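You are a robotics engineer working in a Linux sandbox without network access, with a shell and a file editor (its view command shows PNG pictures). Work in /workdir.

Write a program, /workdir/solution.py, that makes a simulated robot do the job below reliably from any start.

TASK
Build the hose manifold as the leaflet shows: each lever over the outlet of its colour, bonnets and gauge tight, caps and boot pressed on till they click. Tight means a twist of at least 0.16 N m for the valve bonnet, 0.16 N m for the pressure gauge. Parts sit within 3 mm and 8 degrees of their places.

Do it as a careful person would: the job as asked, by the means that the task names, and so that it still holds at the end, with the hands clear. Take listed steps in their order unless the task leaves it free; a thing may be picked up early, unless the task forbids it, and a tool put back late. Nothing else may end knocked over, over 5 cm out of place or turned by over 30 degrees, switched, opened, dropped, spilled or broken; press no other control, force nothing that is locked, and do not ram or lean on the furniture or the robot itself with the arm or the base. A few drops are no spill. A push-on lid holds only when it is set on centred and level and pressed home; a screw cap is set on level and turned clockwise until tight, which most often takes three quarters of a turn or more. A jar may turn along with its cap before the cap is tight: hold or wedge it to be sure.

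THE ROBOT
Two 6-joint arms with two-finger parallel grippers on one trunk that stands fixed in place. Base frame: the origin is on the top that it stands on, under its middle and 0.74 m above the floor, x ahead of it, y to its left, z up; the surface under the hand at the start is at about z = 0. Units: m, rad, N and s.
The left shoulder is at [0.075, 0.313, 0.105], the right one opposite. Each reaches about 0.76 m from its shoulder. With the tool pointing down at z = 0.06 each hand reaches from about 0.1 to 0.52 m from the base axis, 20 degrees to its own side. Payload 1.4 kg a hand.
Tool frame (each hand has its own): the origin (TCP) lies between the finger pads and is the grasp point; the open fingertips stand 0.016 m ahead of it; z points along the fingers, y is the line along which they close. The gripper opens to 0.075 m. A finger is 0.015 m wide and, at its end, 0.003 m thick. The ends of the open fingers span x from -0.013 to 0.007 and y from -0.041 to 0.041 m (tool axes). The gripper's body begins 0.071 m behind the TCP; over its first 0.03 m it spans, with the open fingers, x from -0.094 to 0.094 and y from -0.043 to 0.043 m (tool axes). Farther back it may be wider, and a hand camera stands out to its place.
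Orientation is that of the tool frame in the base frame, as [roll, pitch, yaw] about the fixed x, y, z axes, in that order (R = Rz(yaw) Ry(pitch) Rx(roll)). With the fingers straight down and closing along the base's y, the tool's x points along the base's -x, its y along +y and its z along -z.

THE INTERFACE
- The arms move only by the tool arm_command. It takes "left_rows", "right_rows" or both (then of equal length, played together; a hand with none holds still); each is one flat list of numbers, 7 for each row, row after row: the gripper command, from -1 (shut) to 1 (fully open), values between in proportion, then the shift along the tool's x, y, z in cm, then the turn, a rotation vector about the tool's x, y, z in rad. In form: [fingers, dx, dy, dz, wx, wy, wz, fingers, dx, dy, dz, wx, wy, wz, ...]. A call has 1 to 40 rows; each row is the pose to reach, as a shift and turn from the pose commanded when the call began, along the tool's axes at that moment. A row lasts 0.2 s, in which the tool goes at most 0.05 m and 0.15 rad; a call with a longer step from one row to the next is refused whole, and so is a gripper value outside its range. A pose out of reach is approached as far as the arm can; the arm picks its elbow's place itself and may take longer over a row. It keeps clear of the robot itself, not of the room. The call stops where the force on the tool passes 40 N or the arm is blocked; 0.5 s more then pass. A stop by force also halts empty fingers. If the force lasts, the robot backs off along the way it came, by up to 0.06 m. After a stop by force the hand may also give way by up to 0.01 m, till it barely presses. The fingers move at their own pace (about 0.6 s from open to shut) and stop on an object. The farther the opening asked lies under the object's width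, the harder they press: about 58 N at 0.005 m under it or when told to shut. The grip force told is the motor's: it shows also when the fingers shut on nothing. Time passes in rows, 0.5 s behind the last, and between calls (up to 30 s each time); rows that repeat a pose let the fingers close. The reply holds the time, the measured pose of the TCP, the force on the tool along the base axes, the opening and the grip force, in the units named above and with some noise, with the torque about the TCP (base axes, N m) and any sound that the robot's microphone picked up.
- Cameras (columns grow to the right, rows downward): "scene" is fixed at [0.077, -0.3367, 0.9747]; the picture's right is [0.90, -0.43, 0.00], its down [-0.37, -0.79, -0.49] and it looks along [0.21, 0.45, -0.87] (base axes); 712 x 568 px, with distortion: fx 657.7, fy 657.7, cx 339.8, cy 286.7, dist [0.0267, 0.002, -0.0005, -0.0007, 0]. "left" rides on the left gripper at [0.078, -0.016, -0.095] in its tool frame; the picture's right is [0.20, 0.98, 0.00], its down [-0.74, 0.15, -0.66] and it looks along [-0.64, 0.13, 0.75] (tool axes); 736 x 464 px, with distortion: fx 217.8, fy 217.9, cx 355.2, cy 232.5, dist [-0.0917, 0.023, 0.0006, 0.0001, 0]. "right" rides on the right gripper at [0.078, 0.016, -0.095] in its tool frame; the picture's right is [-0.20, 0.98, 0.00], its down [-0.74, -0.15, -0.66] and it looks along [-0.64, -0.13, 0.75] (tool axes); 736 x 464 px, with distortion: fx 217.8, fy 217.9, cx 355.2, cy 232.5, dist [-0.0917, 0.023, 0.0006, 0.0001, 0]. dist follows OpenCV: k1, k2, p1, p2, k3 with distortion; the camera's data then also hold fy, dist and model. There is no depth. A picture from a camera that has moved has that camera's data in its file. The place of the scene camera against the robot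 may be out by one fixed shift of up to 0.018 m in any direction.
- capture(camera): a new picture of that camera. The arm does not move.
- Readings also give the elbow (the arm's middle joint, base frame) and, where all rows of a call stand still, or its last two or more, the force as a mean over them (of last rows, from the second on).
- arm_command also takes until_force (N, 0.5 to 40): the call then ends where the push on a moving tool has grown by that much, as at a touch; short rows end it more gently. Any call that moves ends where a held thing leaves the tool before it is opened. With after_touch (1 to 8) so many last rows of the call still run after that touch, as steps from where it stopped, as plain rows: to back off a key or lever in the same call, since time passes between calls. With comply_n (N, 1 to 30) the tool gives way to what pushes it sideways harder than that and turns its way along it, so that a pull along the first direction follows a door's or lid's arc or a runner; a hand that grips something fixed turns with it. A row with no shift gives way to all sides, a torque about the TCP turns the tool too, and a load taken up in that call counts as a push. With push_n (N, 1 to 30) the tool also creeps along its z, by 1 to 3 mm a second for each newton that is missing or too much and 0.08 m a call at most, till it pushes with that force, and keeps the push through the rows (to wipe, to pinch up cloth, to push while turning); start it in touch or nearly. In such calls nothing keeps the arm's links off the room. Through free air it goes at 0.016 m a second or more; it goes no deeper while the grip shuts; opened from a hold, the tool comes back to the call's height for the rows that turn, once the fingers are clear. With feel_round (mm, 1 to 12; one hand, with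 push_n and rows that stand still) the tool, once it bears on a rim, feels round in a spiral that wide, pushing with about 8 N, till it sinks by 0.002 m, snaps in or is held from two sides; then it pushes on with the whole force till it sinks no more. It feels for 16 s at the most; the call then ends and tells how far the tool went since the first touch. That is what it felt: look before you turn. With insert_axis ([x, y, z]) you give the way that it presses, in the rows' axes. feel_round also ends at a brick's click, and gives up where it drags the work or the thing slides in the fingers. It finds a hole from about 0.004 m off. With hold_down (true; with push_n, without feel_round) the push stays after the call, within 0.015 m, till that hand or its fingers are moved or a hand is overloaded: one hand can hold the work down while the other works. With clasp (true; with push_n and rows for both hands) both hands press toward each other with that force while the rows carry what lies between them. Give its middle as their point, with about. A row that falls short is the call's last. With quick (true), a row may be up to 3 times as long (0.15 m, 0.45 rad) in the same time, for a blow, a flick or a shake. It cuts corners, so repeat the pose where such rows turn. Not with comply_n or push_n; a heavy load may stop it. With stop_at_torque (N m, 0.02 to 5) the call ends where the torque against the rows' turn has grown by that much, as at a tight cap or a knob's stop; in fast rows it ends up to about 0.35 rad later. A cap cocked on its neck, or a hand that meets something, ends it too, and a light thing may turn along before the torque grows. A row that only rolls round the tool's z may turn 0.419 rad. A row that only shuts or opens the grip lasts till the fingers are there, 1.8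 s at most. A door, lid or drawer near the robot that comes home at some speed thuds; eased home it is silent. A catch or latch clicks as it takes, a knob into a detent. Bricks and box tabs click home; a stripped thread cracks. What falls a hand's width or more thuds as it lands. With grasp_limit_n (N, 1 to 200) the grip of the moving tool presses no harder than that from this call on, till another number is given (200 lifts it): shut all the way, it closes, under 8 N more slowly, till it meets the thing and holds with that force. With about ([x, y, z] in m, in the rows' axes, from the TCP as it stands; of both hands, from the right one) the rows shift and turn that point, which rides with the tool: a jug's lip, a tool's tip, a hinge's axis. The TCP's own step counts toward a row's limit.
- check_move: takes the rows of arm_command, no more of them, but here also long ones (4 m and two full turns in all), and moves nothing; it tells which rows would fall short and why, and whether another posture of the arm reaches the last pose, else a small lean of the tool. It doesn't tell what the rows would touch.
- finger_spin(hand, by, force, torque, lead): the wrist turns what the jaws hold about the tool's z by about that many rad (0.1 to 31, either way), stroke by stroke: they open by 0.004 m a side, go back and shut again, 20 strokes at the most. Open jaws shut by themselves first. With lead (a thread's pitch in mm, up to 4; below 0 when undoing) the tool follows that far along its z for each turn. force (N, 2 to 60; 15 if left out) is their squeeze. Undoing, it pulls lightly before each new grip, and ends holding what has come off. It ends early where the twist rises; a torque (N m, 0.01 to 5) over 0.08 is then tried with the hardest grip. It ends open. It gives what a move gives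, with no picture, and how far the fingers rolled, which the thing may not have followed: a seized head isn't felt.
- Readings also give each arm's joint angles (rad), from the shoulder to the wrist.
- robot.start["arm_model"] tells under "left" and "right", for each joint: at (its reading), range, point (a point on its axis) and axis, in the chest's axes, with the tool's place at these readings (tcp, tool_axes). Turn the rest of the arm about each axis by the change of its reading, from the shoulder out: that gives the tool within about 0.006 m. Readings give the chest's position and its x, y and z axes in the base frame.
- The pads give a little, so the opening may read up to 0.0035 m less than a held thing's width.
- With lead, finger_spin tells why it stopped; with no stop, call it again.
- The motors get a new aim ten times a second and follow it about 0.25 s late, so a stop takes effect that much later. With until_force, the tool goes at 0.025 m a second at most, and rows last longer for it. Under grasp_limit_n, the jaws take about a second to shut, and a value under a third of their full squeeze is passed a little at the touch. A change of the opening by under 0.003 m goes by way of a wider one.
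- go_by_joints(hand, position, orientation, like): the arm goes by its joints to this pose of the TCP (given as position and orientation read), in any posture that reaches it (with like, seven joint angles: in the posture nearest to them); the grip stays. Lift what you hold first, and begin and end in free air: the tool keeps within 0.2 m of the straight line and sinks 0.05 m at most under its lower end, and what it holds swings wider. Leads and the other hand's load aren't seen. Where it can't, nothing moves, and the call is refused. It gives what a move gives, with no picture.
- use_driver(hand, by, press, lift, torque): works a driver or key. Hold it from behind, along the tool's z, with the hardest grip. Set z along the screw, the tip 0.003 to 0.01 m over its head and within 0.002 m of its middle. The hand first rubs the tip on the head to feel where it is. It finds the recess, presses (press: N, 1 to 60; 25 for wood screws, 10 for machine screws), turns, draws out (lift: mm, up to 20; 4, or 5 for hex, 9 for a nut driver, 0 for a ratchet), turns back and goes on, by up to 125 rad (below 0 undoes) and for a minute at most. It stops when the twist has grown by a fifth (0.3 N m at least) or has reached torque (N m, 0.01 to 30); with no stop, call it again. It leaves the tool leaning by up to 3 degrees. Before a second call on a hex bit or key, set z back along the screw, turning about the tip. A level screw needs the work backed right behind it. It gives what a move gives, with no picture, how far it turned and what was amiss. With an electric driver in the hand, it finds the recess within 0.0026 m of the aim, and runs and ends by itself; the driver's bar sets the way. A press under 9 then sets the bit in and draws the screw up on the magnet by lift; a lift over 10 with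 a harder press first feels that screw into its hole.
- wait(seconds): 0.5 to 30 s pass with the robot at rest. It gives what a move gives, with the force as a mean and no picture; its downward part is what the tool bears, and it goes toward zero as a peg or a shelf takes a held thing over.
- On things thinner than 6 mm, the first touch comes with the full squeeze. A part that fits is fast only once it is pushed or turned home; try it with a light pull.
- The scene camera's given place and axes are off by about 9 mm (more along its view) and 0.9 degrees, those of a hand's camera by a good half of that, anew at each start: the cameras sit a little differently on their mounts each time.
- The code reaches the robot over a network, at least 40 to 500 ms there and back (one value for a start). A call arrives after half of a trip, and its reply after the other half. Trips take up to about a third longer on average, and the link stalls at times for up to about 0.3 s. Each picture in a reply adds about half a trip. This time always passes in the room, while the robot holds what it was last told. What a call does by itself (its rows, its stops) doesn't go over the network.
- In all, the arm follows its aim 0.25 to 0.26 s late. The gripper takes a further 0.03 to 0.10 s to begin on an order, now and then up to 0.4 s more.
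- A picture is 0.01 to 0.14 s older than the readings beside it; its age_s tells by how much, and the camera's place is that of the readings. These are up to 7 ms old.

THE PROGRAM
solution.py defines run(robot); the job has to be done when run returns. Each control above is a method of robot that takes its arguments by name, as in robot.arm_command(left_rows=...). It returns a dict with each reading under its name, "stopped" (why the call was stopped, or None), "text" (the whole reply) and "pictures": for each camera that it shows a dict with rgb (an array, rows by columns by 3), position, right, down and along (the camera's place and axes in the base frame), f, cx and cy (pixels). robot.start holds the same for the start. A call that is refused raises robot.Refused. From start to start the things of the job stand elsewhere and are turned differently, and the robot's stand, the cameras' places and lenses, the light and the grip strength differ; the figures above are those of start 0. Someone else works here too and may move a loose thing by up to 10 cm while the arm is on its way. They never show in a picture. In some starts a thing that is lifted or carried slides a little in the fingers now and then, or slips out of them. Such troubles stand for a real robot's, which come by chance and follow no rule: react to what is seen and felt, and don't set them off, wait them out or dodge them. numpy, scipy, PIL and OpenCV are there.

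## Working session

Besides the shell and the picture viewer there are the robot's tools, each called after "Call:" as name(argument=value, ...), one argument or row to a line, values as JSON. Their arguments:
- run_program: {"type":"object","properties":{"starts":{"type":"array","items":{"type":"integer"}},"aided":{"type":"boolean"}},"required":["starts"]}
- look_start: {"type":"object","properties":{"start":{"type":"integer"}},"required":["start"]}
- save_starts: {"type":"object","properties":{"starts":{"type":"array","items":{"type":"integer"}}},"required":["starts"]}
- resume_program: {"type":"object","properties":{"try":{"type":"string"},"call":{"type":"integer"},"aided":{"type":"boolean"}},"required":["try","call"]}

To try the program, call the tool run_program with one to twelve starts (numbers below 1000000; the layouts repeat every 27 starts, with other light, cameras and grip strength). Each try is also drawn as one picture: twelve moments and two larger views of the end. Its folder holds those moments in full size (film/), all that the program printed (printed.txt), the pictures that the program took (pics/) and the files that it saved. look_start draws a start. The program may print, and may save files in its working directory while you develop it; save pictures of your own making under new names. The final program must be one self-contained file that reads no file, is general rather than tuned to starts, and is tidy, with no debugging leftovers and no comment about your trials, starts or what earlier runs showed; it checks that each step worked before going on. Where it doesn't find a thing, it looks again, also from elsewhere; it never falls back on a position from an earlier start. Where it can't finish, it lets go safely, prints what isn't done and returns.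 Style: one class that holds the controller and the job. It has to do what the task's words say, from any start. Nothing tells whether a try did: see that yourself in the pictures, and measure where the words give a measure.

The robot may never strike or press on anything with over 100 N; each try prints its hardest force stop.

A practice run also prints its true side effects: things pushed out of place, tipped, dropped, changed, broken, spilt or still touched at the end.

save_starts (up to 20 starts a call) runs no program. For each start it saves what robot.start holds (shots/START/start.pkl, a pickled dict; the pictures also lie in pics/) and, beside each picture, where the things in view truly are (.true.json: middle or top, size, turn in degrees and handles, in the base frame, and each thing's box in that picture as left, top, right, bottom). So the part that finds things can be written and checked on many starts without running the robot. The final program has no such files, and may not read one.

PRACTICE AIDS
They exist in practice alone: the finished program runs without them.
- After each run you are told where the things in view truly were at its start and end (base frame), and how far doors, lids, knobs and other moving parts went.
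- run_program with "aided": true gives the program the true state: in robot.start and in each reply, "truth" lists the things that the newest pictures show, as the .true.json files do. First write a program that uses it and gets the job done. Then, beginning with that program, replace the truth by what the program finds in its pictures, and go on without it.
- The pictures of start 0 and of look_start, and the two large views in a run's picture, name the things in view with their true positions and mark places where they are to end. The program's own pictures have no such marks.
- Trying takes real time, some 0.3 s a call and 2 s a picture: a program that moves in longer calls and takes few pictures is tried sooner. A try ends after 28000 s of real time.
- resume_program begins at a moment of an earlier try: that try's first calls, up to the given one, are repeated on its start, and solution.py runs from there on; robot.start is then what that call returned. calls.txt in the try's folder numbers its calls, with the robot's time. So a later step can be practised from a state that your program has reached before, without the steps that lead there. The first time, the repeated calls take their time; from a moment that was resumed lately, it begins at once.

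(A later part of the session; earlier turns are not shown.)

```bash
cd /workdir; cat src/c_motion.py
```

```text
class Trouble(Exception):
    """A step did not work."""


class ManifoldBuilder:
    def __init__(self, robot):
        self.robot, self.reply = robot, robot.start
        self.left, self.right = self.arms = [self.make_arm(name) for name in ("left", "right")]
        self.shots, self.marks, self.things = [], [], []  # pictures, all things ever seen, and those that lie about
        self.body, self.valves, self.port = None, [], None
        self.fast = False  # whether the part in work has clicked home or has been screwed tight

    # ---------------------------------------------------------------- the arms

    def make_arm(self, name):
        start = self.robot.start
        model, chest = start["arm_model"][name], np.array(start["chest position"])
        tcp = pose(model["tcp"] + chest, Rotation.from_matrix(np.transpose(model["tool_axes"])).as_matrix())
        arm = Record(name=name, side=1 if name == "left" else -1, tip=tcp @ TIP, opening=WIDEST,
                     zero=np.array(model["at"])[JOINTS], limits=np.array(model["range"])[JOINTS].T,
                     points=np.array(model["point"])[JOINTS] + chest, axes=unit(np.array(model["axis"])[JOINTS]),
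                     errors=np.zeros(18), grey=None, width=start[name + "_width"], held=None, parked=False,
                     in_step=False, touches=[])
        arm.base = arm.points[0] * [1, 1, 0]
        arm.mount = inv(read_pose(start, name)) @ camera_pose(start["pictures"][name])
        arm.q = arm.aim = arm.zero
        return arm

    def forward(self, arm, q):
        """The fingertips' pose, and a point and the axis of each joint."""
        rotation, shift, points, axes = np.eye(3), np.zeros(3), [], []
        for point, axis, angle in zip(arm.points, arm.axes, q - arm.zero):
            points.append(rotation @ point + shift)
            axes.append(rotation @ axis)
            rotation = rotation @ turn(axis * angle)
            shift = points[-1] - rotation @ point
        return pose(shift, rotation) @ arm.tip, np.array(points), np.array(axes)

    def jacobian(self, arm, q, point=None):
        tip, points, axes = self.forward(arm, q)
        return np.vstack([np.cross(axes, (tip[:3, 3] if point is None else point) - points).T, axes.T])

    def inverse(self, arm, goal, q=None, margin=0.0):
        """Joint angles for a pose of the fingertips, or None if it is out of reach."""
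        if q is None:
            q = np.array([bearing(goal[:3, 3] - arm.base) * arm.axes[0, 2], 0.4, 1.4, 1.2, np.pi / 2, 0])
        weights = np.array([1, 1, 1, 0.2, 0.2, 0.2])
        for _ in range(25):
            tip, points, axes = self.forward(arm, q)
            error = np.r_[goal[:3, 3] - tip[:3, 3], cv2.Rodrigues(goal[:3, :3] @ tip[:3, :3].T)[0].ravel()] * weights
            if norm(error) < 2e-5:
                return q
            jacobian = np.vstack([np.cross(axes, tip[:3, 3] - points).T, axes.T]) * weights[:, None]
            step = jacobian.T @ np.linalg.solve(jacobian @ jacobian.T + 1e-6 * np.eye(6), error)
            q = np.clip(q + step * min(1, 0.5 / abs(step).max()), arm.limits[0] + margin, arm.limits[1] - margin)
        return None

    def weight_torque(self, arm, q):
        tip, points, axes = self.forward(arm, q)
        masses = [(1.5, (points[1] + points[2]) / 2, 2), (1.0, (points[2] + points[3]) / 2, 3),
                  (0.45, points[4], 4), (0.4, points[5], 5), (0.7, carry(tip, [0, 0, -0.106]), 6)]
        return sum(mass * (np.cross(centre - points, -9.81 * UP) * axes).sum(1) * (np.arange(6) < joints)
                   for mass, centre, joints in masses)

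    def bend(self, arm, q):
        """By how much the joints truly lie off their readings."""
        return arm.errors[:6] + arm.errors[12:] * self.weight_torque(arm, q)

    def tip(self, arm):
        return self.forward(arm, arm.q + self.bend(arm, arm.q))[0]

    def tip_height(self, arm, q):
        """The height of the fingertips' lowest corner."""
        return carry(self.forward(arm, q + self.bend(arm, q))[0], FINGER[:2] * MM)[:, 2].min()

    def joints_for(self, arm, goal, q=None, margin=0.03):
        """The joint readings at which the fingertips truly are at goal, or None."""
        q = self.inverse(arm, goal, q)
        if q is None:
            return None
        q = q - self.bend(arm, q - arm.errors[:6])
        inside = (q > arm.limits[0] + margin).all() and (q < arm.limits[1] - margin).all()
        return q if inside and q[2] > ELBOW_STRAIGHT + 4 * margin else None

    def blend(self, arm, tip, q, doubt):
        """The joint angles that best agree with a read pose and with the angles q, which may be off by doubt."""
        here, noise = self.forward(arm, q)[0], np.repeat([0.0001, 0.0006], 3)
        error = np.r_[(tip - here)[:3, 3], turn_of(tip[:3, :3] @ here[:3, :3].T)] / noise
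        jacobian = self.jacobian(arm, q) / noise[:, None]
        return q + np.linalg.solve(jacobian.T @ jacobian + np.eye(6) / doubt ** 2, jacobian.T @ error)

    def note(self, arm, reply):
        self.reply = reply
        [self.say("   >>", l[:200]) for l in reply["text"].split("\n") if not l.startswith(("time", "left", "right", "chest", "taken", "stops so"))] #D
        arm.q = self.blend(arm, read_pose(reply, arm.name), np.array(reply[arm.name + "_joint angles"])[JOINTS], 0.0008)
        arm.width = reply[arm.name + "_width"]
        sounds = [word for word in re.findall("[a-z]+", reply["text"]) if word in ("snap", "pop")]
        if sounds:
            self.fast = sounds[-1] == "snap"

    def take_command(self, arm, q):
        """Makes the commanded pose known exactly."""
        tcp = self.forward(arm, q)[0] @ inv(TIP)
        reply = self.robot.go_by_joints(hand=arm.name, position=tcp[:3, 3].tolist(),
                                        orientation=Rotation.from_matrix(tcp[:3, :3]).as_euler("xyz").tolist())
        arm.aim, arm.in_step = q, True
        self.note(arm, reply)

    def drive(self, arm, path, opening=None, **options):
        """Commands the joint angles in path, one row each, with more rows where a step is too long."""
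        if opening is not None:
            arm.opening = opening
        rows, last = [], arm.aim
        for q in np.clip(path, *(arm.limits + [[0.003], [-0.003]])):
            step = inv(self.forward(arm, last)[0] @ inv(TIP)) @ self.forward(arm, q)[0] @ inv(TIP)
            count = int(max(norm(step[:3, 3]) / 0.042, norm(turn_of(step[:3, :3])) / 0.13)) + 1
            rows += [last + (q - last) * (i + 1) / count for i in range(count)]
            last = q
        for first in range(0, len(rows), 40):
            origin, numbers = inv(self.forward(arm, arm.aim)[0] @ inv(TIP)), []
            for q in rows[first:first + 40]:
                step = origin @ self.forward(arm, q)[0] @ inv(TIP)
                numbers += [np.clip(2 * arm.opening / WIDEST - 1, -1, 1), *step[:3, 3] * 100, *turn_of(step[:3, :3])]
            before = arm.q #D
            reply = self.robot.arm_command(**{arm.name + "_rows": [float(x) for x in numbers]}, **options)
            arm.aim = arm.q if reply["stopped"] else q
            self.note(arm, reply)
            self.robot.lags.append((arm.side, arm.held and arm.held.kind, before, q, arm.q, rows[-4:], self.weight_torque(arm, arm.q), self.jacobian(arm, arm.q)[2])) #D
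            if reply["stopped"] or "out of reach" in reply["text"]:
                arm.aim, arm.in_step = arm.q, False
            if arm.held and ("left the tool" in reply["text"] or arm.width < arm.held.width - 0.005):
                kind, arm.held = arm.held.kind, None
                raise Trouble(f"the {kind} slipped out of the fingers")
            if arm.aim is not q:
                return False
        return True

    def lead_for(self, arm, change, q=None):
        """How far the command must be ahead for the joints to move by change against friction and the held load."""
        q = arm.q if q is None else q
        friction = FRICTION + LOAD_FRICTION * abs(self.weight_torque(arm, q))
        load = PARTS[arm.held.kind].mass * 9.81 * self.jacobian(arm, q)[2] / STIFFNESS if arm.held else 0
        return load + np.clip(change / 0.002, -1, 1) * friction

    def follow(self, arm, path, opening=None, rest=1, **options):
        """Moves the joints along path, allowing for their friction."""
        before = [arm.q, *path]
        aims = [q + self.lead_for(arm, q - before[max(i - 1, 0)], q) for i, q in enumerate(path)]
        return self.drive(arm, aims + aims[-1:] * rest, opening, **options)

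    def joint_path(self, arm, poses):
        """Joint angles for poses. Where one is out of reach, the hand leans outward till it isn't."""
        path = [arm.q]
        for goal in poses:
            across = polar(bearing(goal[:3, 3] - arm.base) - np.pi / 2)
            leans = (pose(goal[:3, 3], turn(across * rad(lean)) @ goal[:3, :3]) for lean in range(0, 60, 2))
            solutions = (self.joints_for(arm, leaned, path[-1], margin=0.01) for leaned in leans)
            path.append(next((q for q in solutions if q is not None), None))
            if path[-1] is None:
                raise Trouble("a place is out of reach")
        return path[1:]

    def glide(self, arm, goal, step=0.015, **options):
        """Moves the fingertips in a straight line."""
        start = self.tip(arm)
        shift, twist = goal[:3, 3] - start[:3, 3], turn_of(goal[:3, :3] @ start[:3, :3].T)
        count = int(max(norm(shift) / step, norm(twist) / 0.1)) + 1
        poses = [pose(start[:3, 3] + shift * share, turn(twist * share) @ start[:3, :3])
                 for share in np.arange(1, count + 1) / count]
        return self.follow(arm, self.joint_path(arm, poses), **options)

    def swing(self, arm, start, goal):
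        """Poses from start to goal that go round the arm's base."""
        first, last = (bearing(end[:3, 3] - arm.base) for end in (start, goal))
        one, other = inv(upright(arm.base, first)) @ start, inv(upright(arm.base, last)) @ goal
        rolls = [wrap(bearing(end[:3, 1]) - np.pi / 2) for end in (one, other)]
        levels = [turn([0, 0, -roll]) @ end[:3, :3] for roll, end in zip(rolls, (one, other))]
        twist = turn_of(levels[1] @ levels[0].T)
        count = int(max((abs(last - first) * 0.5 + norm(other[:3, 3] - one[:3, 3])) / 0.035,
                        (abs(last - first) + abs(rolls[1] - rolls[0]) + norm(twist)) / 0.13)) + 1
        return [upright(arm.base, first + (last - first) * share) @ pose(
            one[:3, 3] + (other[:3, 3] - one[:3, 3]) * share,
            turn([0, 0, rolls[0] + (rolls[1] - rolls[0]) * share]) @ turn(twist * share) @ levels[0])
            for share in np.arange(1, count + 1) / count]

    def fly(self, arm, goal, opening=None):
        """Goes up, round the arm's base over everything, and down to goal."""
        other = without(self.arms, arm)[0]
        if arm.parked:
            self.park(other)
        arm.parked = False
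        if not arm.in_step:
            self.take_command(arm, arm.q)
        height, stops = TRAVEL_HEIGHT + (PARTS[arm.held.kind].grip if arm.held else 0), []
        for end in (self.tip(arm), goal):
            over, outward = moved(end, UP * max(height - end[2, 3], 0)), end[:3, 3] * [1, 1, 0] - arm.base
            stops.append([end, over, moved(over, unit(outward) * min(SWING_REACH - norm(outward), 0))])
        nearby = norm((stops[0][0] - goal)[:2, 3]) < 0.06
        stops = stops[0][:3 - nearby] + stops[1][:3 - nearby][::-1]
        poses = [p for leg in zip(stops, stops[1:]) for p in self.swing(arm, *leg)]
        if not self.follow(arm, self.joint_path(arm, poses), opening, rest=2):
            raise Trouble("the arm was stopped on its way")

    def park(self, arm):
        if not arm.parked:
            heading = arm.side * rad(40)
            self.fly(arm, hand_pose(arm.base + polar(heading, 0.27) + UP * 0.17, heading, rad(14)))
            arm.parked = True

    def steer(self, arm, goal, tolerance, point=(0, 0, 0), height_tolerance=0.0015, tries=7):
        """Brings a point of the hand to goal with three joints, while friction holds the others still.

        Two wrist joints move it over the table, the shoulder moves it up and down. A joint sticks
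        on a short step, so it is tapped along by pulses."""
        extra = np.zeros(6)
        for attempt in range(tries + 1):
            here = carry(self.tip(arm), point)
            miss = goal - here
            if attempt == tries or (norm(miss[:2]) < tolerance and abs(miss[2]) < height_tolerance):
                self.say("      steer", attempt, miss) #D
                return
            jacobian, change = self.jacobian(arm, arm.q + arm.errors[:6], here)[:3], np.zeros(6)
            change[[1, 3, 4]] = np.linalg.lstsq(jacobian[:, [1, 3, 4]], miss, rcond=0.03)[0]
            if abs(change[1] * jacobian[2, 1]) < 0.8 * height_tolerance:
                change[[1, 3, 4]] = 0, *np.linalg.lstsq(jacobian[:2, 3:5], miss[:2], rcond=0.03)[0]
            change[3:5] *= abs(change[3:5]) * norm(jacobian[:2, 3:5], axis=0) > 0.6 * tolerance
            start, way, short = arm.q, np.sign(change), (abs(change) < 0.009) & (STIFFNESS < 20)
            extra *= extra * way > 0
            step = start + 0.9 * change + self.lead_for(arm, way) + extra
            self.drive(arm, [step + short * (1.3 * change + 0.7 * FRICTION * way),
                             np.where(short, start + change + self.lead_for(arm, 0 * way), step)])
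            extra += way * 0.004 * ((arm.q - start) * way < 0.4 * abs(change))

    def dip(self, arm, depth, rows=2):
        """Lowers (or lifts) the hand by the shoulder alone, which hardly moves it sideways; returns how far it sank."""
        height, change = self.tip(arm)[2, 3], np.zeros(6)
        change[1] = -depth / self.jacobian(arm, arm.q)[2, 1]
        lead = self.lead_for(arm, np.sign(change))
        self.drive(arm, [arm.q + lead + change * (row + 1) / rows for row in range(rows)])
        return height - self.tip(arm)[2, 3]

    def dip_drift(self, arm, depth):
        """Where the hand gets to by such a dip."""
        way = self.jacobian(arm, arm.q)[:3, 1]
        return -way / way[2] * depth

    def touch_down(self, arm):
        """Lowers the hand till it bears on something."""
        step = 0.02 * abs(self.jacobian(arm, arm.q)[2, 1])
        for _ in range(6):
            sunk = self.dip(arm, step, rows=3)
            self.say("      touch", step, sunk, self.tip(arm)[:3, 3]) #D
            if sunk < 0.4 * step:
                return self.rest(arm)
        raise Trouble("the hand found nothing to bear on")

    def press(self, arm, force, point=(0, 0, 0)):
        """Presses straight down with a point of the hand for a moment."""
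        start, load = arm.q, self.lead_for(arm, np.zeros(6))
        twist = self.jacobian(arm, start, carry(self.tip(arm), point))[2] * -force / STIFFNESS
        lead = self.lead_for(arm, np.clip(twist / 20, -0.001, 0.001))
        self.drive(arm, [start + lead + twist * share for share in (0.2, 0.4, 0.6, 0.8, 1, 1)])
        self.say("   press", force, self.tip(arm)[:3, 3], self.reply[arm.name + "_wrist_force"]) #D
        self.drive(arm, [start + load] * 2)

    def rest(self, arm, opening=None):
        """Takes all strain off the arm where it stands, and sets the jaws."""
        self.drive(arm, [arm.q + self.lead_for(arm, np.zeros(6))] * (1 if opening is None else 4), opening)
```

```bash
cd /workdir; cat src/d_see.py; cat rec.py ed.py
```

```text
    # ---------------------------------------------------------------- seeing

    def camera_at(self, arm, q, errors):
        bend = errors[:6] + errors[12:] * self.weight_torque(arm, q)
        return self.forward(arm, q + bend)[0] @ arm.mount @ nudge(errors[6:12])

    def look(self, arm):
        picture = self.robot.capture(camera=arm.name)["pictures"][arm.name]
        arm.q = self.blend(arm, camera_pose(picture) @ inv(arm.mount), arm.q, 0.004)
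        image = cv2.GaussianBlur(np.asarray(picture["rgb"], np.float32), (0, 0), 0.6)
        view = Record(arm=arm, q=arm.q, pose=self.camera_at(arm, arm.q, arm.errors), image=image,
                      focal=np.array([picture["f"], picture["fy"]]), centre=np.array([picture["cx"], picture["cy"]]),
                      distortion=picture["dist"], varied=None)
        shown = np.zeros(image.shape[:2], np.uint8)
        shown[3:350, 3:-3] = 1
        for side in (1, -1):
            finger = [(x, side * (arm.width / 2 + y), z) for x, y, z in FINGER * MM]
            pixels = to_pixels(view, carry(inv(arm.mount @ nudge(arm.errors[6:12])), finger))
            hull = cv2.convexHull(np.round(pixels).astype(np.int32))
            cv2.fillConvexPoly(shown, hull, 0)
            cv2.polylines(shown, [hull], True, 0, 4 if arm.errors.any() else 16)
        view.open = shown > 0
        if arm.grey is None:
            arm.grey = self.table_colour(view)
        view.colours = colours_of(image, arm.grey)
        return view

    def table_colour(self, view):
        spots = np.stack(np.meshgrid(np.arange(0.15, 0.56, 0.01), np.arange(-0.2, 0.6, 0.01), [0]), -1).reshape(-1, 3)
        spots = spots[carry(inv(view.pose), spots)[:, 2] > 0.1]
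        pixels = project(view, spots)
        colours = value_at(view.image, pixels[value_at(view.open, pixels)])
        colours = colours[(colours.max(1) < 245) & (colours.min(1) > 40)]
        return np.median(colours / colours.mean(1, keepdims=True), axis=0)

    def spot(self, view, slack, near=None):
        """The things that a picture shows; slack is how far the camera's height may be off."""
        found = [self.sight(view, thing.kind, thing.frame, slack, search=6) for thing in self.things
                 if near is not None and norm(thing.middle - near) < 0.01]
        for colour in {main_solid(kind).colour for kind in SHAPES}:
            mask = ((view.colours == colour) & view.open).astype(np.uint8)
            for contour in cv2.findContours(mask, cv2.RETR_EXTERNAL, cv2.CHAIN_APPROX_NONE)[0]:
                hull = cv2.convexHull(contour)
                if cv2.contourArea(hull) >= 25:
                    found += [self.sight(view, kind, frame, slack) for kind in SHAPES if main_solid(kind).colour == colour
                              for frame in self.guesses(view, kind, hull, near)]
        kept = []
        for sighting in sorted(filter(None, found), key=lambda s: -s.score):
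            if all(norm(sighting.pixel - other.pixel) * sighting.distance / view.focal[0] > 0.014 for other in kept):
                kept.append(sighting)
        return kept

    def guesses(self, view, kind, hull, near):
        """The ways in which a thing could rest so as to show as this patch of colour."""
        moments, eye, main = cv2.moments(hull), view.pose[:3, 3], main_solid(kind)
        pixel = np.array([moments["m10"], moments["m01"]]) / moments["m00"]
        for rest, headings in RESTS.get(kind, STANDING):
            middle = carry(rest, middle_of(kind))
            place = on_level(view, pixel, middle[2])[0]
            if norm(place - eye) > 0.58 or (near is not None and norm((place - near)[:2]) > 0.15):
                continue
            if "lever" in kind:
                patch = cv2.moments((on_level(view, hull[:, 0], middle[2])[:, :2] / MM).astype(np.float32))
                place = np.array([patch["m10"] / patch["m00"] * MM, patch["m01"] / patch["m00"] * MM, middle[2]])
                headings = np.arctan2(2 * patch["mu11"], patch["mu20"] - patch["mu02"]) / 2 + np.array([0, np.pi])
            ranked = []
            for heading in headings:
                frame = upright(place, heading) @ pose(-middle) @ rest
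                if main.colour == WHITE and frame[:3, 2] @ unit(eye - place) < 0.2:
                    continue
                shape = placed([Record(**{**vars(main), "edges": "T" if main.colour == WHITE else "TB"})], frame)
                model = cv2.convexHull(project(view, edges_of(shape, eye, 0.005)[0]).astype(np.float32))
                common, area = cv2.intersectConvexConvex(model, hull.astype(np.float32))[0], cv2.contourArea(model)
                ranked.append((common / (area + moments["m00"] - common), frame))
            yield from (frame for overlap, frame in sorted(ranked, key=lambda r: -r[0])[:2] if overlap > 0.5)

    def sight(self, view, kind, frame, slack, search=3):
        """Fits one thing near frame; None if it isn't there."""
        solids = SHAPES[kind][:2] if kind == "plug" else SHAPES[kind]
        turns = 0.2 if frame[2, 2] < 0.95 or not solids[0].round else 0
        frame, edges = fit(view, solids, frame, [0.01, 0.01, slack, 3 * slack, 3 * slack, turns], search,
                           pivot=middle_of(kind))
        colour, shown = colour_match(view, solids, frame) if edges > 0.35 else (0, 0)
        if colour < 0.35 or shown < 0.7:
            return None
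        middle = carry(frame, middle_of(kind))
        return Record(kind=kind, view=view, frame=frame, pixel=project(view, middle), jacobian=None,
                      score=edges * min(colour + 0.2, 1), distance=norm(middle - view.pose[:3, 3]))

    def resting_frame(self, sighting, table=0.0):
        """Where a sighted thing rests, given that it rests on the table at that height."""
        kind, frame = sighting.kind, sighting.frame
        rest = min((rest for rest, _ in RESTS.get(kind, STANDING)), key=lambda r: abs(r[2, 2] - frame[2, 2]))
        middle = carry(rest, middle_of(kind))
        heading = bearing((frame @ inv(rest))[:3, 0])
        return upright(on_level(sighting.view, sighting.pixel, middle[2] + table)[0], heading) @ pose(-middle) @ rest

    def gather(self, sightings, gate):
        """Groups sightings into things."""
        things = []
        for sighting in sorted(sightings, key=lambda s: s.distance / s.score):
            frame = self.resting_frame(sighting)
            middle = carry(frame, middle_of(sighting.kind))
            same = [t for t in things if t.kind == sighting.kind and abs(t.middle[2] - middle[2]) < 1e-3
                    and all(s.view is not sighting.view for s in t.sightings)]
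            thing = min(same, key=lambda t: norm(t.middle - middle), default=None)
            if thing and norm(thing.middle - middle) < gate * (sighting.distance / 0.3) ** 1.5:
                thing.sightings.append(sighting)
            else:
                things.append(Record(kind=sighting.kind, frame=frame, middle=middle, sightings=[sighting]))
        return things

    def fingertip_pixels(self, views):
        """Where the tips of the open fingers show; they are what stays dark in all pictures."""
        light = np.percentile([view.image.mean(2) for view in views], 70, axis=0).astype(np.float32)
        arm, tips = views[0].arm, []
        for x, y in np.round(to_pixels(views[0], carry(inv(arm.mount), OPEN_TIPS))).astype(int):
            patch = cv2.resize(light[y - 28:y + 36, x - 28:x + 28], None, fx=4, fy=4, interpolation=cv2.INTER_CUBIC)
            dark = patch < (np.percentile(patch, 5) + np.median(patch[:100])) / 2
            labels = cv2.connectedComponents(dark.astype(np.uint8))[1]
            rows, columns = np.nonzero(labels == np.bincount(labels[-1], labels[-1] > 0).argmax())
            tips.append([(columns[rows < rows.min() + 10].mean() - 1.5) / 4 + x - 28, rows.min() / 4 - 0.5 + y - 28])
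        return np.array(tips)

    def measures(self, view, points):
        """Where points, given in the camera's frame, show in the picture, and how far off they are."""
        return np.c_[to_pixels(view, points), norm(points, axis=1)]

    def calibrate(self, marks, tolerance, rounds=3):
        """Finds the errors of the joints and camera mounts that make all sightings and touches agree."""
        marks = [mark for mark in marks if len(mark.sightings) > 1]
        size = 36 + 2 * len(marks)
        for _ in range(rounds):
            normal, pull = np.eye(size) * 10, np.zeros(size)

            def add(columns, jacobian, miss, weight):
                normal[np.ix_(columns, columns)] += jacobian.T * weight @ jacobian
                pull[columns] += jacobian.T * weight @ miss

            for index, mark in enumerate(marks):
                for s in mark.sightings:
                    expected = self.measures(s.view, carry(inv(s.view.pose), mark.middle[None]))[0]
                    if s.jacobian is None:
                        points = [carry(v, mark.middle) for v in self.varied(s.view)]
                        points += [carry(inv(s.view.pose), mark.middle + 1e-5 * e) for e in np.eye(3)[:2]]
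                        s.jacobian = (self.measures(s.view, np.array(points)) - expected).T / 1e-5
                    columns = np.r_[np.arange(18) + 18 * (s.view.arm is self.right), 36 + 2 * index + np.arange(2)]
                    noise = np.r_[[np.hypot(0.6, 0.12 / s.distance)] * 2, RN * s.distance ** 2 if s.distance < 0.21 else 1]
                    miss = np.r_[s.pixel, s.distance] - expected
                    add(columns, s.jacobian, miss, (s.score / noise) ** 2 / (1 + (norm(miss / noise) / tolerance) ** 2))
            for index, arm in enumerate(self.arms):
                view, columns = next(v for v in self.shots if v.arm is arm), np.arange(18) + 18 * index
                tips = [to_pixels(view, carry(inv(arm.mount @ nudge(arm.errors[6:12] + 1e-5 * e)), OPEN_TIPS)).ravel()
                        for e in np.eye(7)[:, 1:]]
                add(columns[6:12], (np.array(tips[1:]) - tips[0]).T / 1e-5, arm.tip_pixels.ravel() - tips[0], TW)
                add(columns, np.diag(1 / ERROR_SIZES), -arm.errors / ERROR_SIZES, 1.0)
                for q in arm.touches:
                    slope, height = self.jacobian(arm, q)[2], self.tip_height(arm, q)
                    add(columns, np.r_[slope, np.zeros(6), slope * self.weight_torque(arm, q)][None],
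                        np.array([-height]), 1 / (0.0005 ** 2 + (height / 6) ** 2))
            step = np.linalg.solve(normal, pull)
            for index, arm in enumerate(self.arms):
                arm.errors = arm.errors + step[18 * index:18 * index + 18]
            for mark, shift in zip(marks, step[36:].reshape(-1, 2)):
                mark.middle, mark.frame = mark.middle + [*shift, 0], moved(mark.frame, [*shift, 0])
            for view in self.shots:
                view.pose = self.camera_at(view.arm, view.q, view.arm.errors)

    def varied(self, view):
        """The base frame as the camera sees it, with each error of the arm changed a little."""
        if view.varied is None or view.varied[0] is not view.pose:
            view.varied = view.pose, [inv(self.camera_at(view.arm, view.q, view.arm.errors + 1e-5 * e)) for e in np.eye(18)]
        return view.varied[1]

    def map_table(self, views):
        """Calibrates the arms from these pictures and lists the things in them, the surest first."""
        self.shots += views
        sightings = [s for view in views for s in self.spot(view, 0.012) if s.score > 0.45]
        for gate, tolerance, distance in ((0.03, 12, 0.36), (0.02, 5, 0.45), (0.01, 2.5, 0.6)):
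            self.calibrate(self.gather([s for s in sightings if s.distance < distance], gate), tolerance)
        sightings = [s for view in views for s in self.spot(view, 0.002) if s.score > 0.4]
        things = self.gather(sightings, 0.006)
        self.calibrate(things, 1.5)
        for thing in things:
            thing.support = sum(s.score ** 2 for s in thing.sightings)
        return sorted(things, key=lambda t: -t.support)

    def update_map(self, view, near=None):
        """Enters what a new picture shows lying about; returns those things."""
        shown, eye, fixtures = [], view.pose[:3, 3], self.fixtures()
        for sighting in self.spot(view, 0.004, near):
            frame = self.resting_frame(sighting)
            middle = carry(frame, middle_of(sighting.kind))
            hidden = cast(fixtures, eye, (middle - eye)[None])[0][0] < 1
            if sighting.score < 0.4 or hidden or not self.lies_free(sighting.kind, middle):
                continue
            same = [t for t in self.things if t.kind == sighting.kind and norm(t.middle - middle) < 0.02
                    and abs(t.frame[2, 2] - frame[2, 2]) < 0.1 and all(t is not other for other in shown)]
            thing = max(same, key=lambda t: t.support, default=None)
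            if thing is None:
                thing = self.enter_thing(sighting.kind, frame, 0)
            if all(sighting.distance / sighting.score < s.distance / s.score for s in thing.sightings):
                thing.frame = moved(frame, thing.middle - middle)
            thing.sightings.append(sighting)
            thing.support += sighting.score ** 2
            shown.append(thing)
        self.shots.append(view)
        for tolerance in (5, 1.5):
            self.calibrate(self.marks, tolerance, rounds=1)
        return shown

    def enter_thing(self, kind, frame, support):
        thing = Record(kind=kind, frame=frame, middle=carry(frame, middle_of(kind)), sightings=[], support=support)
        self.things.append(thing)
        self.marks.append(thing)
        return thing
import pickle,numpy as np,cv2,glob,os,sys,time
np.set_printoptions(precision=4,suppress=True,linewidth=200)
class Rec:
    """Proxy that logs every call (pictures without pixels)."""
    def __init__(s,robot): s.r=robot; s.start=robot.start; s.Refused=robot.Refused; s.log=[('start',{},s.strip(robot.start))]; s.lags=[]
    def strip(s,r): return {k:({c:{a:b for a,b in p.items() if a!='rgb'} for c,p in v.items()} if k=='pictures' else v) for k,v in r.items()}
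    def __getattr__(s,name):
        def f(**kw):
            r=getattr(s.r,name)(**kw); s.log.append((name,kw,s.strip(r))); return r
        return f
    def save(s): pickle.dump(s.log,open('log.pkl','wb')); pickle.dump(s.lags,open('lags.pkl','wb'))
def rundir(run):
    """'-' = newest, '12.5' = call 12 start 5, '-.5' = newest call, start 5"""
    run=str(run); n,_,k=run.partition('.')
    if n=='-': n=sorted(glob.glob('/workdir/runs/*'))[-1].split('/')[-1][:3]
    return sorted(glob.glob(f'/workdir/runs/{int(n):03d}_*'+(f'start{k}' if k else '')))[0]
def load(run):
    d=rundir(run); L=pickle.load(open(d+'/log.pkl','rb')); F=sorted(glob.glob(d+'/pics/*.png'),key=lambda f:int(os.path.basename(f).split('_')[0]))
    F=F[len(F)-sum(len(r.get('pictures') or {}) for n,k,r in L[1:]):]; i=0
    for name,kw,r in L:
        for c,p in (r.get('pictures') or {}).items():
            if name=='start': p['file']=d+f'/pics/000_{c}.png'
            else: p['file']=F[i]; i+=1
    return L
def pixels(p):
    if 'rgb' not in p: p['rgb']=np.ascontiguousarray(cv2.imread(p['file'])[...,::-1])
    return p
def mont(ims,out='/workdir/v/a.png',cols=2,labels=None,scale=1):
    ims=[cv2.resize(np.ascontiguousarray(i[...,::-1]),None,fx=scale,fy=scale,interpolation=cv2.INTER_CUBIC if scale>1 else cv2.INTER_AREA) for i in ims]
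    H=max(i.shape[0] for i in ims);W=max(i.shape[1] for i in ims)
    ims=[cv2.copyMakeBorder(i,0,H-i.shape[0],0,W-i.shape[1],0) for i in ims]
    for k,i in enumerate(ims): cv2.putText(i,str(labels[k] if labels else k),(4,14),0,0.45,(0,255,255),1)
    ims+=[ims[0]*0]*(-len(ims)%cols)
    cv2.imwrite(out,np.vstack([np.hstack(ims[k:k+cols]) for k in range(0,len(ims),cols)]))
def devclass(Base):
    import main
    class D(Base):
        def say(s,*a):
            f=lambda x: '['+' '.join('%.1f'%(1000*k) for k in x)+']' if isinstance(x,np.ndarray) else '%.4g'%x if isinstance(x,float) else str(x)
            print(len(s.robot.log)+s.__dict__.get('base',0)-1,*map(f,a),file=OUT,flush=True)
        def show(s,view,solids,frame,blockers=()):
            SHOW.append((len(s.robot.log)-1,main.outline(view,solids,frame,blockers)[1].astype(np.float32)))
        def keep(s,tag):
            for v in s.shots: v.image=v.colours=v.open=None
            d={k:v for k,v in s.__dict__.items() if k!='robot'}; d['base']=len(s.robot.log)+s.__dict__.get('base',0)-1
            pickle.dump(d,open(f'state_{tag}.pkl','wb')); s.say('== checkpoint',tag)
        def truth(s,name):
            T=[t for t in s.robot.log[-1][2].get('truth') or [] if name in t['name']]; p=s.tip(s.left)[:3,3]
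            if T: t=min(T,key=lambda t:np.linalg.norm(t['centre']-p)); s.say('    TRUTH',name,t['centre'],t.get('yaw'),t.get('tilt'),t['foot_top_z'])
    return D
SHOW=[]; OUT=None
def start(robot,state=None):
    global OUT
    import main
    OUT=open('out.txt','w'); robot=Rec(robot); D=devclass(main.ManifoldBuilder)
    if state is None: return D(robot)
    b=D.__new__(D); b.__dict__.update(pickle.load(open(rundir(state[0])+f'/state_{state[1]}.pkl','rb'))); b.robot=robot; robot.log[0][1]['base']=b.base; return b
def finish(b):
    b.robot.save(); pickle.dump(SHOW,open('show.pkl','wb'))
def whole(robot,state=None,only=None,limit=1500):
    """The job, going on with the other stations after a failure, with a checkpoint after each step."""
    import main,traceback,shutil
    b=start(robot,state); shutil.copy(main.__file__,'main_copy.txt'); failed=[]; t0=time.time()
    try:
        if state is None: b.survey(); b.keep('survey')
        for kind,st in b.steps():
            if kind in st.done or st.name in failed: continue
            if only and not only(kind,st): break
            if len(b.robot.log)>limit: b.say('LIMIT'); break
            b.say('=====',kind,st.name,'t=%.0f real=%.0f'%(b.reply['time'],time.time()-t0))
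            try: b.install(kind,st); b.keep(kind.split()[-1]+'_'+st.name)
            except main.Trouble as e: b.say('FAILED',kind,st.name,e); failed.append(st.name)
            finish(b)
        for a in b.arms: b.park(a)
        b.say('END',failed,'t=%.0f real=%.0f'%(b.reply['time'],time.time()-t0))
    except Exception: b.say('CRASH',traceback.format_exc())
    finally: finish(b)
def ed(name,*pairs):
    import glob
    p=glob.glob(f'/workdir/src/{name}_*.py')[0]; s=open(p).read()
    for a,b in zip(pairs[::2],pairs[1::2]):
        assert s.count(a)==1,(s.count(a),a)
        s=s.replace(a,b)
    open(p,'w').write(s)
def cut(name,first,last,new):
    """replace from the start of first up to (not including) last"""
    import glob
    p=glob.glob(f'/workdir/src/{name}_*.py')[0]; s=open(p).read()
    assert s.count(first)==1,(s.count(first),first)
    i=s.index(first); j=len(s) if last is None else s.index(last,i+1)
    open(p,'w').write(s[:i]+new+s[j:])
```

```bash
cd /workdir; sed -n 1,290p src/e_job.py
```

```text
    # ---------------------------------------------------------------- the survey

    def tour(self, arm):
        """Pictures of the arm's side of the table."""
        views = []
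        for heading, reach, height, tilt, roll in LOOKOUTS[arm.name]:
            goal = hand_pose(arm.base + polar(rad(heading), reach) + UP * height, rad(heading), rad(tilt))
            goal = goal @ upright((0, 0, 0), -rad(roll))
            if views:
                self.follow(arm, self.joint_path(arm, self.swing(arm, self.tip(arm), goal)))
            else:
                self.fly(arm, goal, WIDEST)
            views.append(self.look(arm))
        return views

    def survey(self):
        """Calibrates the arms, and finds the manifold and the parts."""
        self.park(self.left)
        self.park(self.right)
        views = []
        for arm in (self.right, self.left):
            views += self.tour(arm)
            arm.tip_pixels = self.fingertip_pixels([view for view in views if view.arm is arm])
        self.marks = self.map_table(views)
        self.find_body(views)
        for thing in self.marks:
            if thing.support > 0.45 and self.lies_free(thing.kind, thing.middle) and all(
                    norm((thing.middle - other.middle)[:2]) > 0.022 for other in self.things):
                self.things.append(thing)
        self.say("errors", *[a.errors[k:k + 6] for a in self.arms for k in (0, 6)]) #D
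        self.say("body", self.body[:3, 3], np.degrees(bearing(self.body[:3, 0])), [v.name for v in self.valves]) #D
        self.say("things", " | ".join(k + " " + " ".join("%.1f%s" % (t.support, "L" * int(t.frame[2, 2] < .9)) for t in self.things if t.kind == k) for k in SHAPES)) #D

    def find_body(self, views):
        """Finds the manifold from its seats and port, and reads the colours of its outlets."""
        places = np.array([(0, PITCH, 0), (0, 0, 0), (0, -PITCH, 0), PORT])
        kinds = ("seat", "seat", "seat", "port")

        def matches(body):
            return [(place, t) for place, kind in zip(places, kinds) for t in self.marks
                    if t.kind == kind and norm((carry(body, place) - t.middle)[:2]) < 0.007]

        marks = [t for t in self.marks if t.kind in kinds]
        bodies = [upright(one.middle * [1, 1, 0], bearing(other.middle - one.middle) - bearing(places[j] - places[i]))
                  @ pose(-places[i]) for one, other in permutations(marks, 2) for i, j in permutations(range(4), 2)
                  if (one.kind, other.kind) == (kinds[i], kinds[j])]
        found = max(map(matches, bodies), key=lambda pairs: sum(t.support ** 0.5 for _, t in pairs), default=[])
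        if len(found) < 3:
            raise Trouble("the manifold is not in sight")
        model, seen = np.array([p for p, _ in found]), np.array([t.middle * [1, 1, 0] for _, t in found])
        one, other = model - model.mean(0), seen - seen.mean(0)
        self.body = upright(seen.mean(0), np.arctan2(np.cross(one, other)[:, 2].sum(), (one * other).sum())) @ pose(-model.mean(0))
        band = np.array([(x, 22 * np.sin(a), 30 + 22 * np.cos(a)) for x in (-49, -45, -41) for a in (-0.6, 0, 0.6)]) * MM
        names, votes = ("green", "yellow", "blue"), np.zeros((3, 3))
        for view, (index, place) in product(views, enumerate(places[:3])):
            points = carry(self.body, place + band)
            if unit(carry(inv(view.pose), points))[:, 2].min() > 0.55:
                pixels = project(view, points)
                colours = value_at(view.colours, pixels)[value_at(view.open, pixels)]
                votes[index] += [(colours == colour).sum() for colour in (GREEN, BRASS, BLUE)]
        self.say("votes", votes.tolist()) #D
        order = max(permutations(range(3)), key=lambda order: votes[range(3), order].sum())
        *self.valves, self.port = (Record(name=name, frame=self.body @ pose(place), solids=SHAPES[kind], done=[],
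                                          heading=0.0)
                                   for name, place, kind in zip([*(names[i] for i in order), "port"], places, kinds))

    def fixtures(self):
        return placed(BODY, self.body) + [s for station in (*self.valves, self.port) for s in placed(station.solids, station.frame)]

    def lies_free(self, kind, middle):
        """Whether this can be a loose thing, rather than a piece of the manifold or a drawing on the leaflet behind it."""
        ahead, aside = middle[:2] - self.body[:2, 3]
        return kind not in ("seat", "port") and (ahead < 0.12 or abs(aside) > 0.15) and clearance(
            placed(BODY, self.body), middle[None])[0] > 0

    def obstacles(self, near, but=None, reach=0.17):
        """The solids round a place."""
        solids = [s for thing in without(self.things, but) for s in placed(SHAPES[thing.kind], thing.frame)]
        return [s for s in solids + self.fixtures() + ROBOT if norm((s.frame[:3, 3] - near)[:2]) < reach + np.max(s.half)]

    # ---------------------------------------------------------------- planning

    def room_for(self, arm, hand, opening, obstacles, rise=0.012):
        """How much room the hand has in a pose, which counts as little when the arm is nearly stretched.

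        It is below zero if the hand can't get there, or can't rise from there."""
        finger = FINGER_POINTS + [0, opening / 2, 0]
        local = np.vstack([finger, finger * [1, -1, 1], PALM_POINTS])
        points = carry(hand, local)
        room = min(clearance(obstacles, points).min(), points[local[:, 2] < -0.05, 2].min() + 0.004)
        q = self.joints_for(arm, hand) if room > 0 else None
        if q is None or self.joints_for(arm, moved(hand, UP * rise), q) is None:
            return -1
        return min(room, 0.035 * (q[2] - ELBOW_STRAIGHT) ** 2)

    def opening_for(self, kind):
        return min(PARTS[kind].width + 0.022, WIDEST)

    def holding(self, in_hand, foot, heading):
        """The hand's pose that holds a thing upright with its foot there."""
        return upright(foot, heading) @ inv(in_hand)

    def can_mount(self, kind, in_hand, station, heading):
        part, foot = PARTS[kind], station.frame[:3, 3]
        obstacles = [s for s in self.obstacles(foot) if norm((s.frame[:3, 3] - foot)[:2]) > 0.03]
        low = max(part.home, 0.075 - part.grip)
        hand = self.holding(in_hand, foot + UP * low, heading)
        return self.room_for(self.left, hand, self.opening_for(kind), obstacles, top_of(station.solids) + 0.01 - low) > 0.008

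    def mounting_heading(self, kind, in_hand, station):
        """Which way a part, held like this, should point as it is mounted; None if it can't be mounted so."""
        inward = bearing(self.left.base - station.frame[:3, 3])
        headings = [station.heading] if "lever" in kind else inward + rad([0, 12, -12, 24, -24, 36, -36])
        return next((heading for heading in headings if self.can_mount(kind, in_hand, station, heading)), None)

    def lever_heading(self, kind, valve):
        """The way nearest to its outlet in which a lever can be set on."""
        outlet, inward = bearing(-self.body[:3, 0]), bearing(self.left.base - valve.frame[:3, 3])
        for heading in outlet + np.sign(wrap(inward - outlet)) * rad(np.arange(0, 66, 8)):
            if abs(wrap(heading - inward)) < rad(62) and self.can_mount(
                    kind, inv(hand_pose(UP * 0.003, np.pi, rad(26))), valve, heading):
                return heading
        raise Trouble(f"the {valve.name} valve is out of reach")

    def grasps(self, thing):
        """The ways of gripping a thing, the most upright first."""
        kind, lean, found = thing.kind, thing.frame[:3, 2], []
        for arm in self.arms:
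            outward = bearing(thing.middle - arm.base)
            if norm((thing.middle - arm.base)[:2]) > 0.72 or arm.side * outward < rad(-80):
                continue
            if "lever" in kind:
                heading = bearing(thing.frame[:3, 0])
                ways = [(heading + np.pi, 0, 0)] + [(heading + flip + rad(skew), rad(skew), 0.055)
                                                   for flip in (0, np.pi) for skew in range(-48, 49, 12)]
            elif lean[2] < 0.95:
                ways = [(bearing(lean) + flip, 0, 0) for flip in (0, np.pi)]
            else:
                ways = [(outward + rad(offset), 0, 0) for offset in range(-105, 106, 15)]
            for (yaw, skew, along), tilt in product(ways, range(-44 if lean[2] < 0.95 else 8, 47, 3)):
                cost = abs(tilt - 10) + 0.12 * abs(np.degrees(wrap(yaw - outward))) + 0.4 * abs(np.degrees(skew))
                found.append(Record(thing=thing, arm=arm, yaw=yaw, tilt=rad(tilt), skew=skew, along=along, cost=cost,
                                    opening=min(self.opening_for(kind) + 0.03 * abs(skew), WIDEST)))
        return sorted(found, key=lambda grasp: grasp.cost)

    def grasp_poses(self, grasp, frame):
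        """The hand's pose for a grasp of a thing at frame, and that thing's pose in the shut hand."""
        kind, height = grasp.thing.kind, PARTS[grasp.thing.kind].grip
        point = carry(frame, (grasp.along, 0, height)) + UP * (height == 0) * 0.009 * abs(np.sin(grasp.tilt))
        hand = hand_pose(point, grasp.yaw, grasp.tilt)
        if "lever" in kind:
            heading = grasp.yaw + np.round((bearing(frame[:3, 0]) - grasp.yaw) / np.pi) * np.pi
            return hand, inv(hand) @ upright(carry(frame, (grasp.along, 0, 0)), heading) @ pose((-grasp.along, 0, 0))
        across = unit(np.cross(-hand[:3, 1], frame[:3, 2]))
        return hand, inv(hand) @ pose(frame[:3, 3], np.c_[across, np.cross(frame[:3, 2], across), frame[:3, 2]])

    def plan(self, thing, station):
        """The best grasp from which a thing can be mounted, or else one from which it can be put down in a better place."""
        obstacles, grasps = self.obstacles(thing.middle, but=thing), self.grasps(thing)
        for direct in (True, False):
            best, headings = None, {}
            for grasp in grasps:
                if best and grasp.cost > best.cost:
                    break
                hand, in_hand = self.grasp_poses(grasp, thing.frame)
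                tilt = round(np.degrees(np.arctan2(-in_hand[0, 2], -in_hand[2, 2])))
                if abs(tilt) > 58 or direct and not (grasp.arm is self.left and not grasp.along and 0 <= tilt <= 30):
                    continue
                if direct and tilt not in headings:
                    headings[tilt] = self.mounting_heading(thing.kind, in_hand, station)
                if direct and headings[tilt] is None:
                    continue
                room = self.room_for(grasp.arm, hand, grasp.opening, obstacles)
                cost = grasp.cost + 2000 * max(0.012 - room, 0) + 100 * (not direct)
                if room > 0.001 and (best is None or cost < best.cost):
                    best = Record(**{**vars(grasp), "cost": cost, "room": room, "heading": headings.get(tilt)})
            if best:
                return best
        return None

    def free_place(self, arm):
        """Where and which way to put the held thing down, so that the left hand can take it well."""
        kind, in_hand = arm.held.kind, arm.held.frame
        spots = np.array([(x, y, 0.005) for x in np.arange(0.14, 0.46, 0.02) for y in np.arange(-0.14, 0.64, 0.02)])
        free = clearance(self.obstacles(spots.mean(0), reach=1), spots)
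        reach, own = (norm(spots - a.base, axis=1) for a in (self.left, arm))
        costs = 600 * np.maximum(0.075 - free, 0) + 60 * abs(reach - 0.32) + 150 * np.maximum(own - 0.38, 0)
        places = [(costs[i] + 0.1 * abs(offset), spots[i] * [1, 1, 0], bearing(self.left.base - spots[i]) + rad(offset))
                  for i in np.argsort(costs)[:40] for offset in range(-180, 180, 15)]
        for _, spot, heading in sorted(places, key=lambda place: place[0]):
            obstacles = self.obstacles(spot)
            outline_points = edges_of(placed(SHAPES[kind], upright(spot, heading)), spot + UP, 0.01)[0]
            if clearance(obstacles, outline_points).min() > 0.012 and self.room_for(
                    arm, self.holding(in_hand, spot, heading), self.opening_for(kind), obstacles) > 0.004:
                return spot, heading
        raise Trouble(f"there is no room to put the {kind} down")

    # ---------------------------------------------------------------- taking and putting down

    def fetch(self, kind, station):
        """Gets a part into the left hand, held so that it can be mounted; returns which way it should point then."""
        searched = False
        for _ in range(8):
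            wanted = 1 if station is self.port or "lever" in kind else sum(kind not in v.done for v in self.valves)
            things = sorted((t for t in self.things if t.kind == kind), key=lambda t: -t.support)[:wanted]
            grasp = min(filter(None, (self.plan(thing, station) for thing in things)), key=lambda g: g.cost, default=None)
            if not searched and (grasp is None or len(things) < wanted):
                self.search(kind)
                searched = True
            elif grasp is None:
                raise Trouble(f"no {kind} is within reach")
            elif self.pick(grasp):
                if grasp.heading is not None:
                    return grasp.heading
                self.put_down(grasp.arm)
        raise Trouble(f"the {kind} could not be picked up")

    def search(self, kind):
        """Looks over the whole table again for the things of a kind."""
        self.say("search", kind) #D
        self.things = [t for t in self.things if t.kind != kind]
        for arm in self.arms:
            for view in self.tour(arm):
                self.update_map(view)

    def pick(self, grasp):
        """Picks a thing up; False if it isn't where it was."""
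        arm, thing, part = grasp.arm, grasp.thing, PARTS[grasp.thing.kind]
        self.say("pick", thing.kind, arm.name, thing.middle, "yaw %.0f tilt %.0f skew %.0f" % tuple(np.degrees([wrap(grasp.yaw - bearing(thing.middle - arm.base)), grasp.tilt, grasp.skew])), "room %.0f" % (1000 * grasp.room), "direct" if grasp.heading is not None else "relay") #D
        axis = 0 if "lever" in thing.kind else 2
        for _ in range(2):
            planned = thing.frame
            self.fly(arm, moved(self.grasp_poses(grasp, planned)[0], UP * 0.085), grasp.opening)
            if not self.sees(self.look(arm), thing):
                self.say("   not seen") #D
                self.things = without(self.things, thing)
                return False
            thing.frame = frame = self.resting_frame(thing.sightings[-1])
            thing.middle = carry(frame, middle_of(thing.kind))
            self.say("   look1", (frame - planned)[:3, 3], "%.2f" % thing.sightings[-1].score) #D
            if norm((frame - planned)[:3, 3]) > 0.012 or frame[:3, axis] @ planned[:3, axis] < np.cos(rad(12)):
                return False
            if "lever" in thing.kind:
                grasp.yaw += wrap(bearing(frame[:3, 0]) - bearing(planned[:3, 0]))
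            hand = self.grasp_poses(grasp, frame)[0]
            if self.room_for(arm, hand, grasp.opening, self.obstacles(thing.middle, but=thing)) < min(0.001, grasp.room / 4):
                self.say("   no room") #D
                return False
            self.glide(arm, moved(hand, UP * 0.016), rest=2)
            if self.sees(self.look(arm), thing):
                break
            self.say("   look2 failed") #D
        sighting = thing.sightings[-1]
        self.say("   look2", (self.resting_frame(sighting) - frame)[:3, 3], "%.2f" % sighting.score, "depth z %.1f" % (1000 * sighting.frame[2, 3])) #D
        hand, in_hand = self.grasp_poses(grasp, self.resting_frame(sighting))
        if part.grip:
            self.steer(arm, hand[:3, 3], 0.001, height_tolerance=0.0012)
        for _ in range(0 if part.grip else 2):
            self.steer(arm, hand[:3, 3] - self.dip_drift(arm, 0.007), 0.001, height_tolerance=0.002)
            self.touch_down(arm)
            table = carry(self.tip(arm), FINGER[:2] * MM)[:, 2].min()
            hand, in_hand = self.grasp_poses(grasp, self.resting_frame(sighting, table))
            self.say("   TOUCH %s %.1f" % (arm.name, 1000 * table), "r %.2f" % norm((hand[:3, 3] - arm.base)[:2]), (hand - self.tip(arm))[:3, 3]) #D
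            if norm((hand - self.tip(arm))[:2, 3]) < 0.003:
                break
        in_hand = inv(self.tip(arm)) @ hand @ in_hand
        in_hand[1, 3] -= carry(in_hand, (grasp.along, 0, part.grip))[1]
        self.grip(arm, thing.kind, in_hand)
        self.things = [other for other in self.things if norm(other.middle - thing.middle) > 0.02]
        self.glide(arm, moved(self.tip(arm), UP * 0.03), rest=2)
        self.see_held(self.look(arm), depth=0.0015 if part.grip else 0.0004)
        return True

    def sees(self, view, thing):
        return any(shown is thing for shown in self.update_map(view, thing.middle))

    def grip(self, arm, kind, in_hand):
        self.rest(arm, 0)
        self.say("   width", arm.width, in_hand[:3, 3]) #D
        if not -0.005 < arm.width - PARTS[kind].width < 0.003:
            self.rest(arm, self.opening_for(kind))
            raise Trouble(f"the fingers did not get hold of the {kind}")
        arm.held = Record(kind=kind, frame=in_hand, width=arm.width)

    def let_go(self, arm, opening):
        arm.held = None
        self.rest(arm, opening)

    def put_down(self, arm):
```

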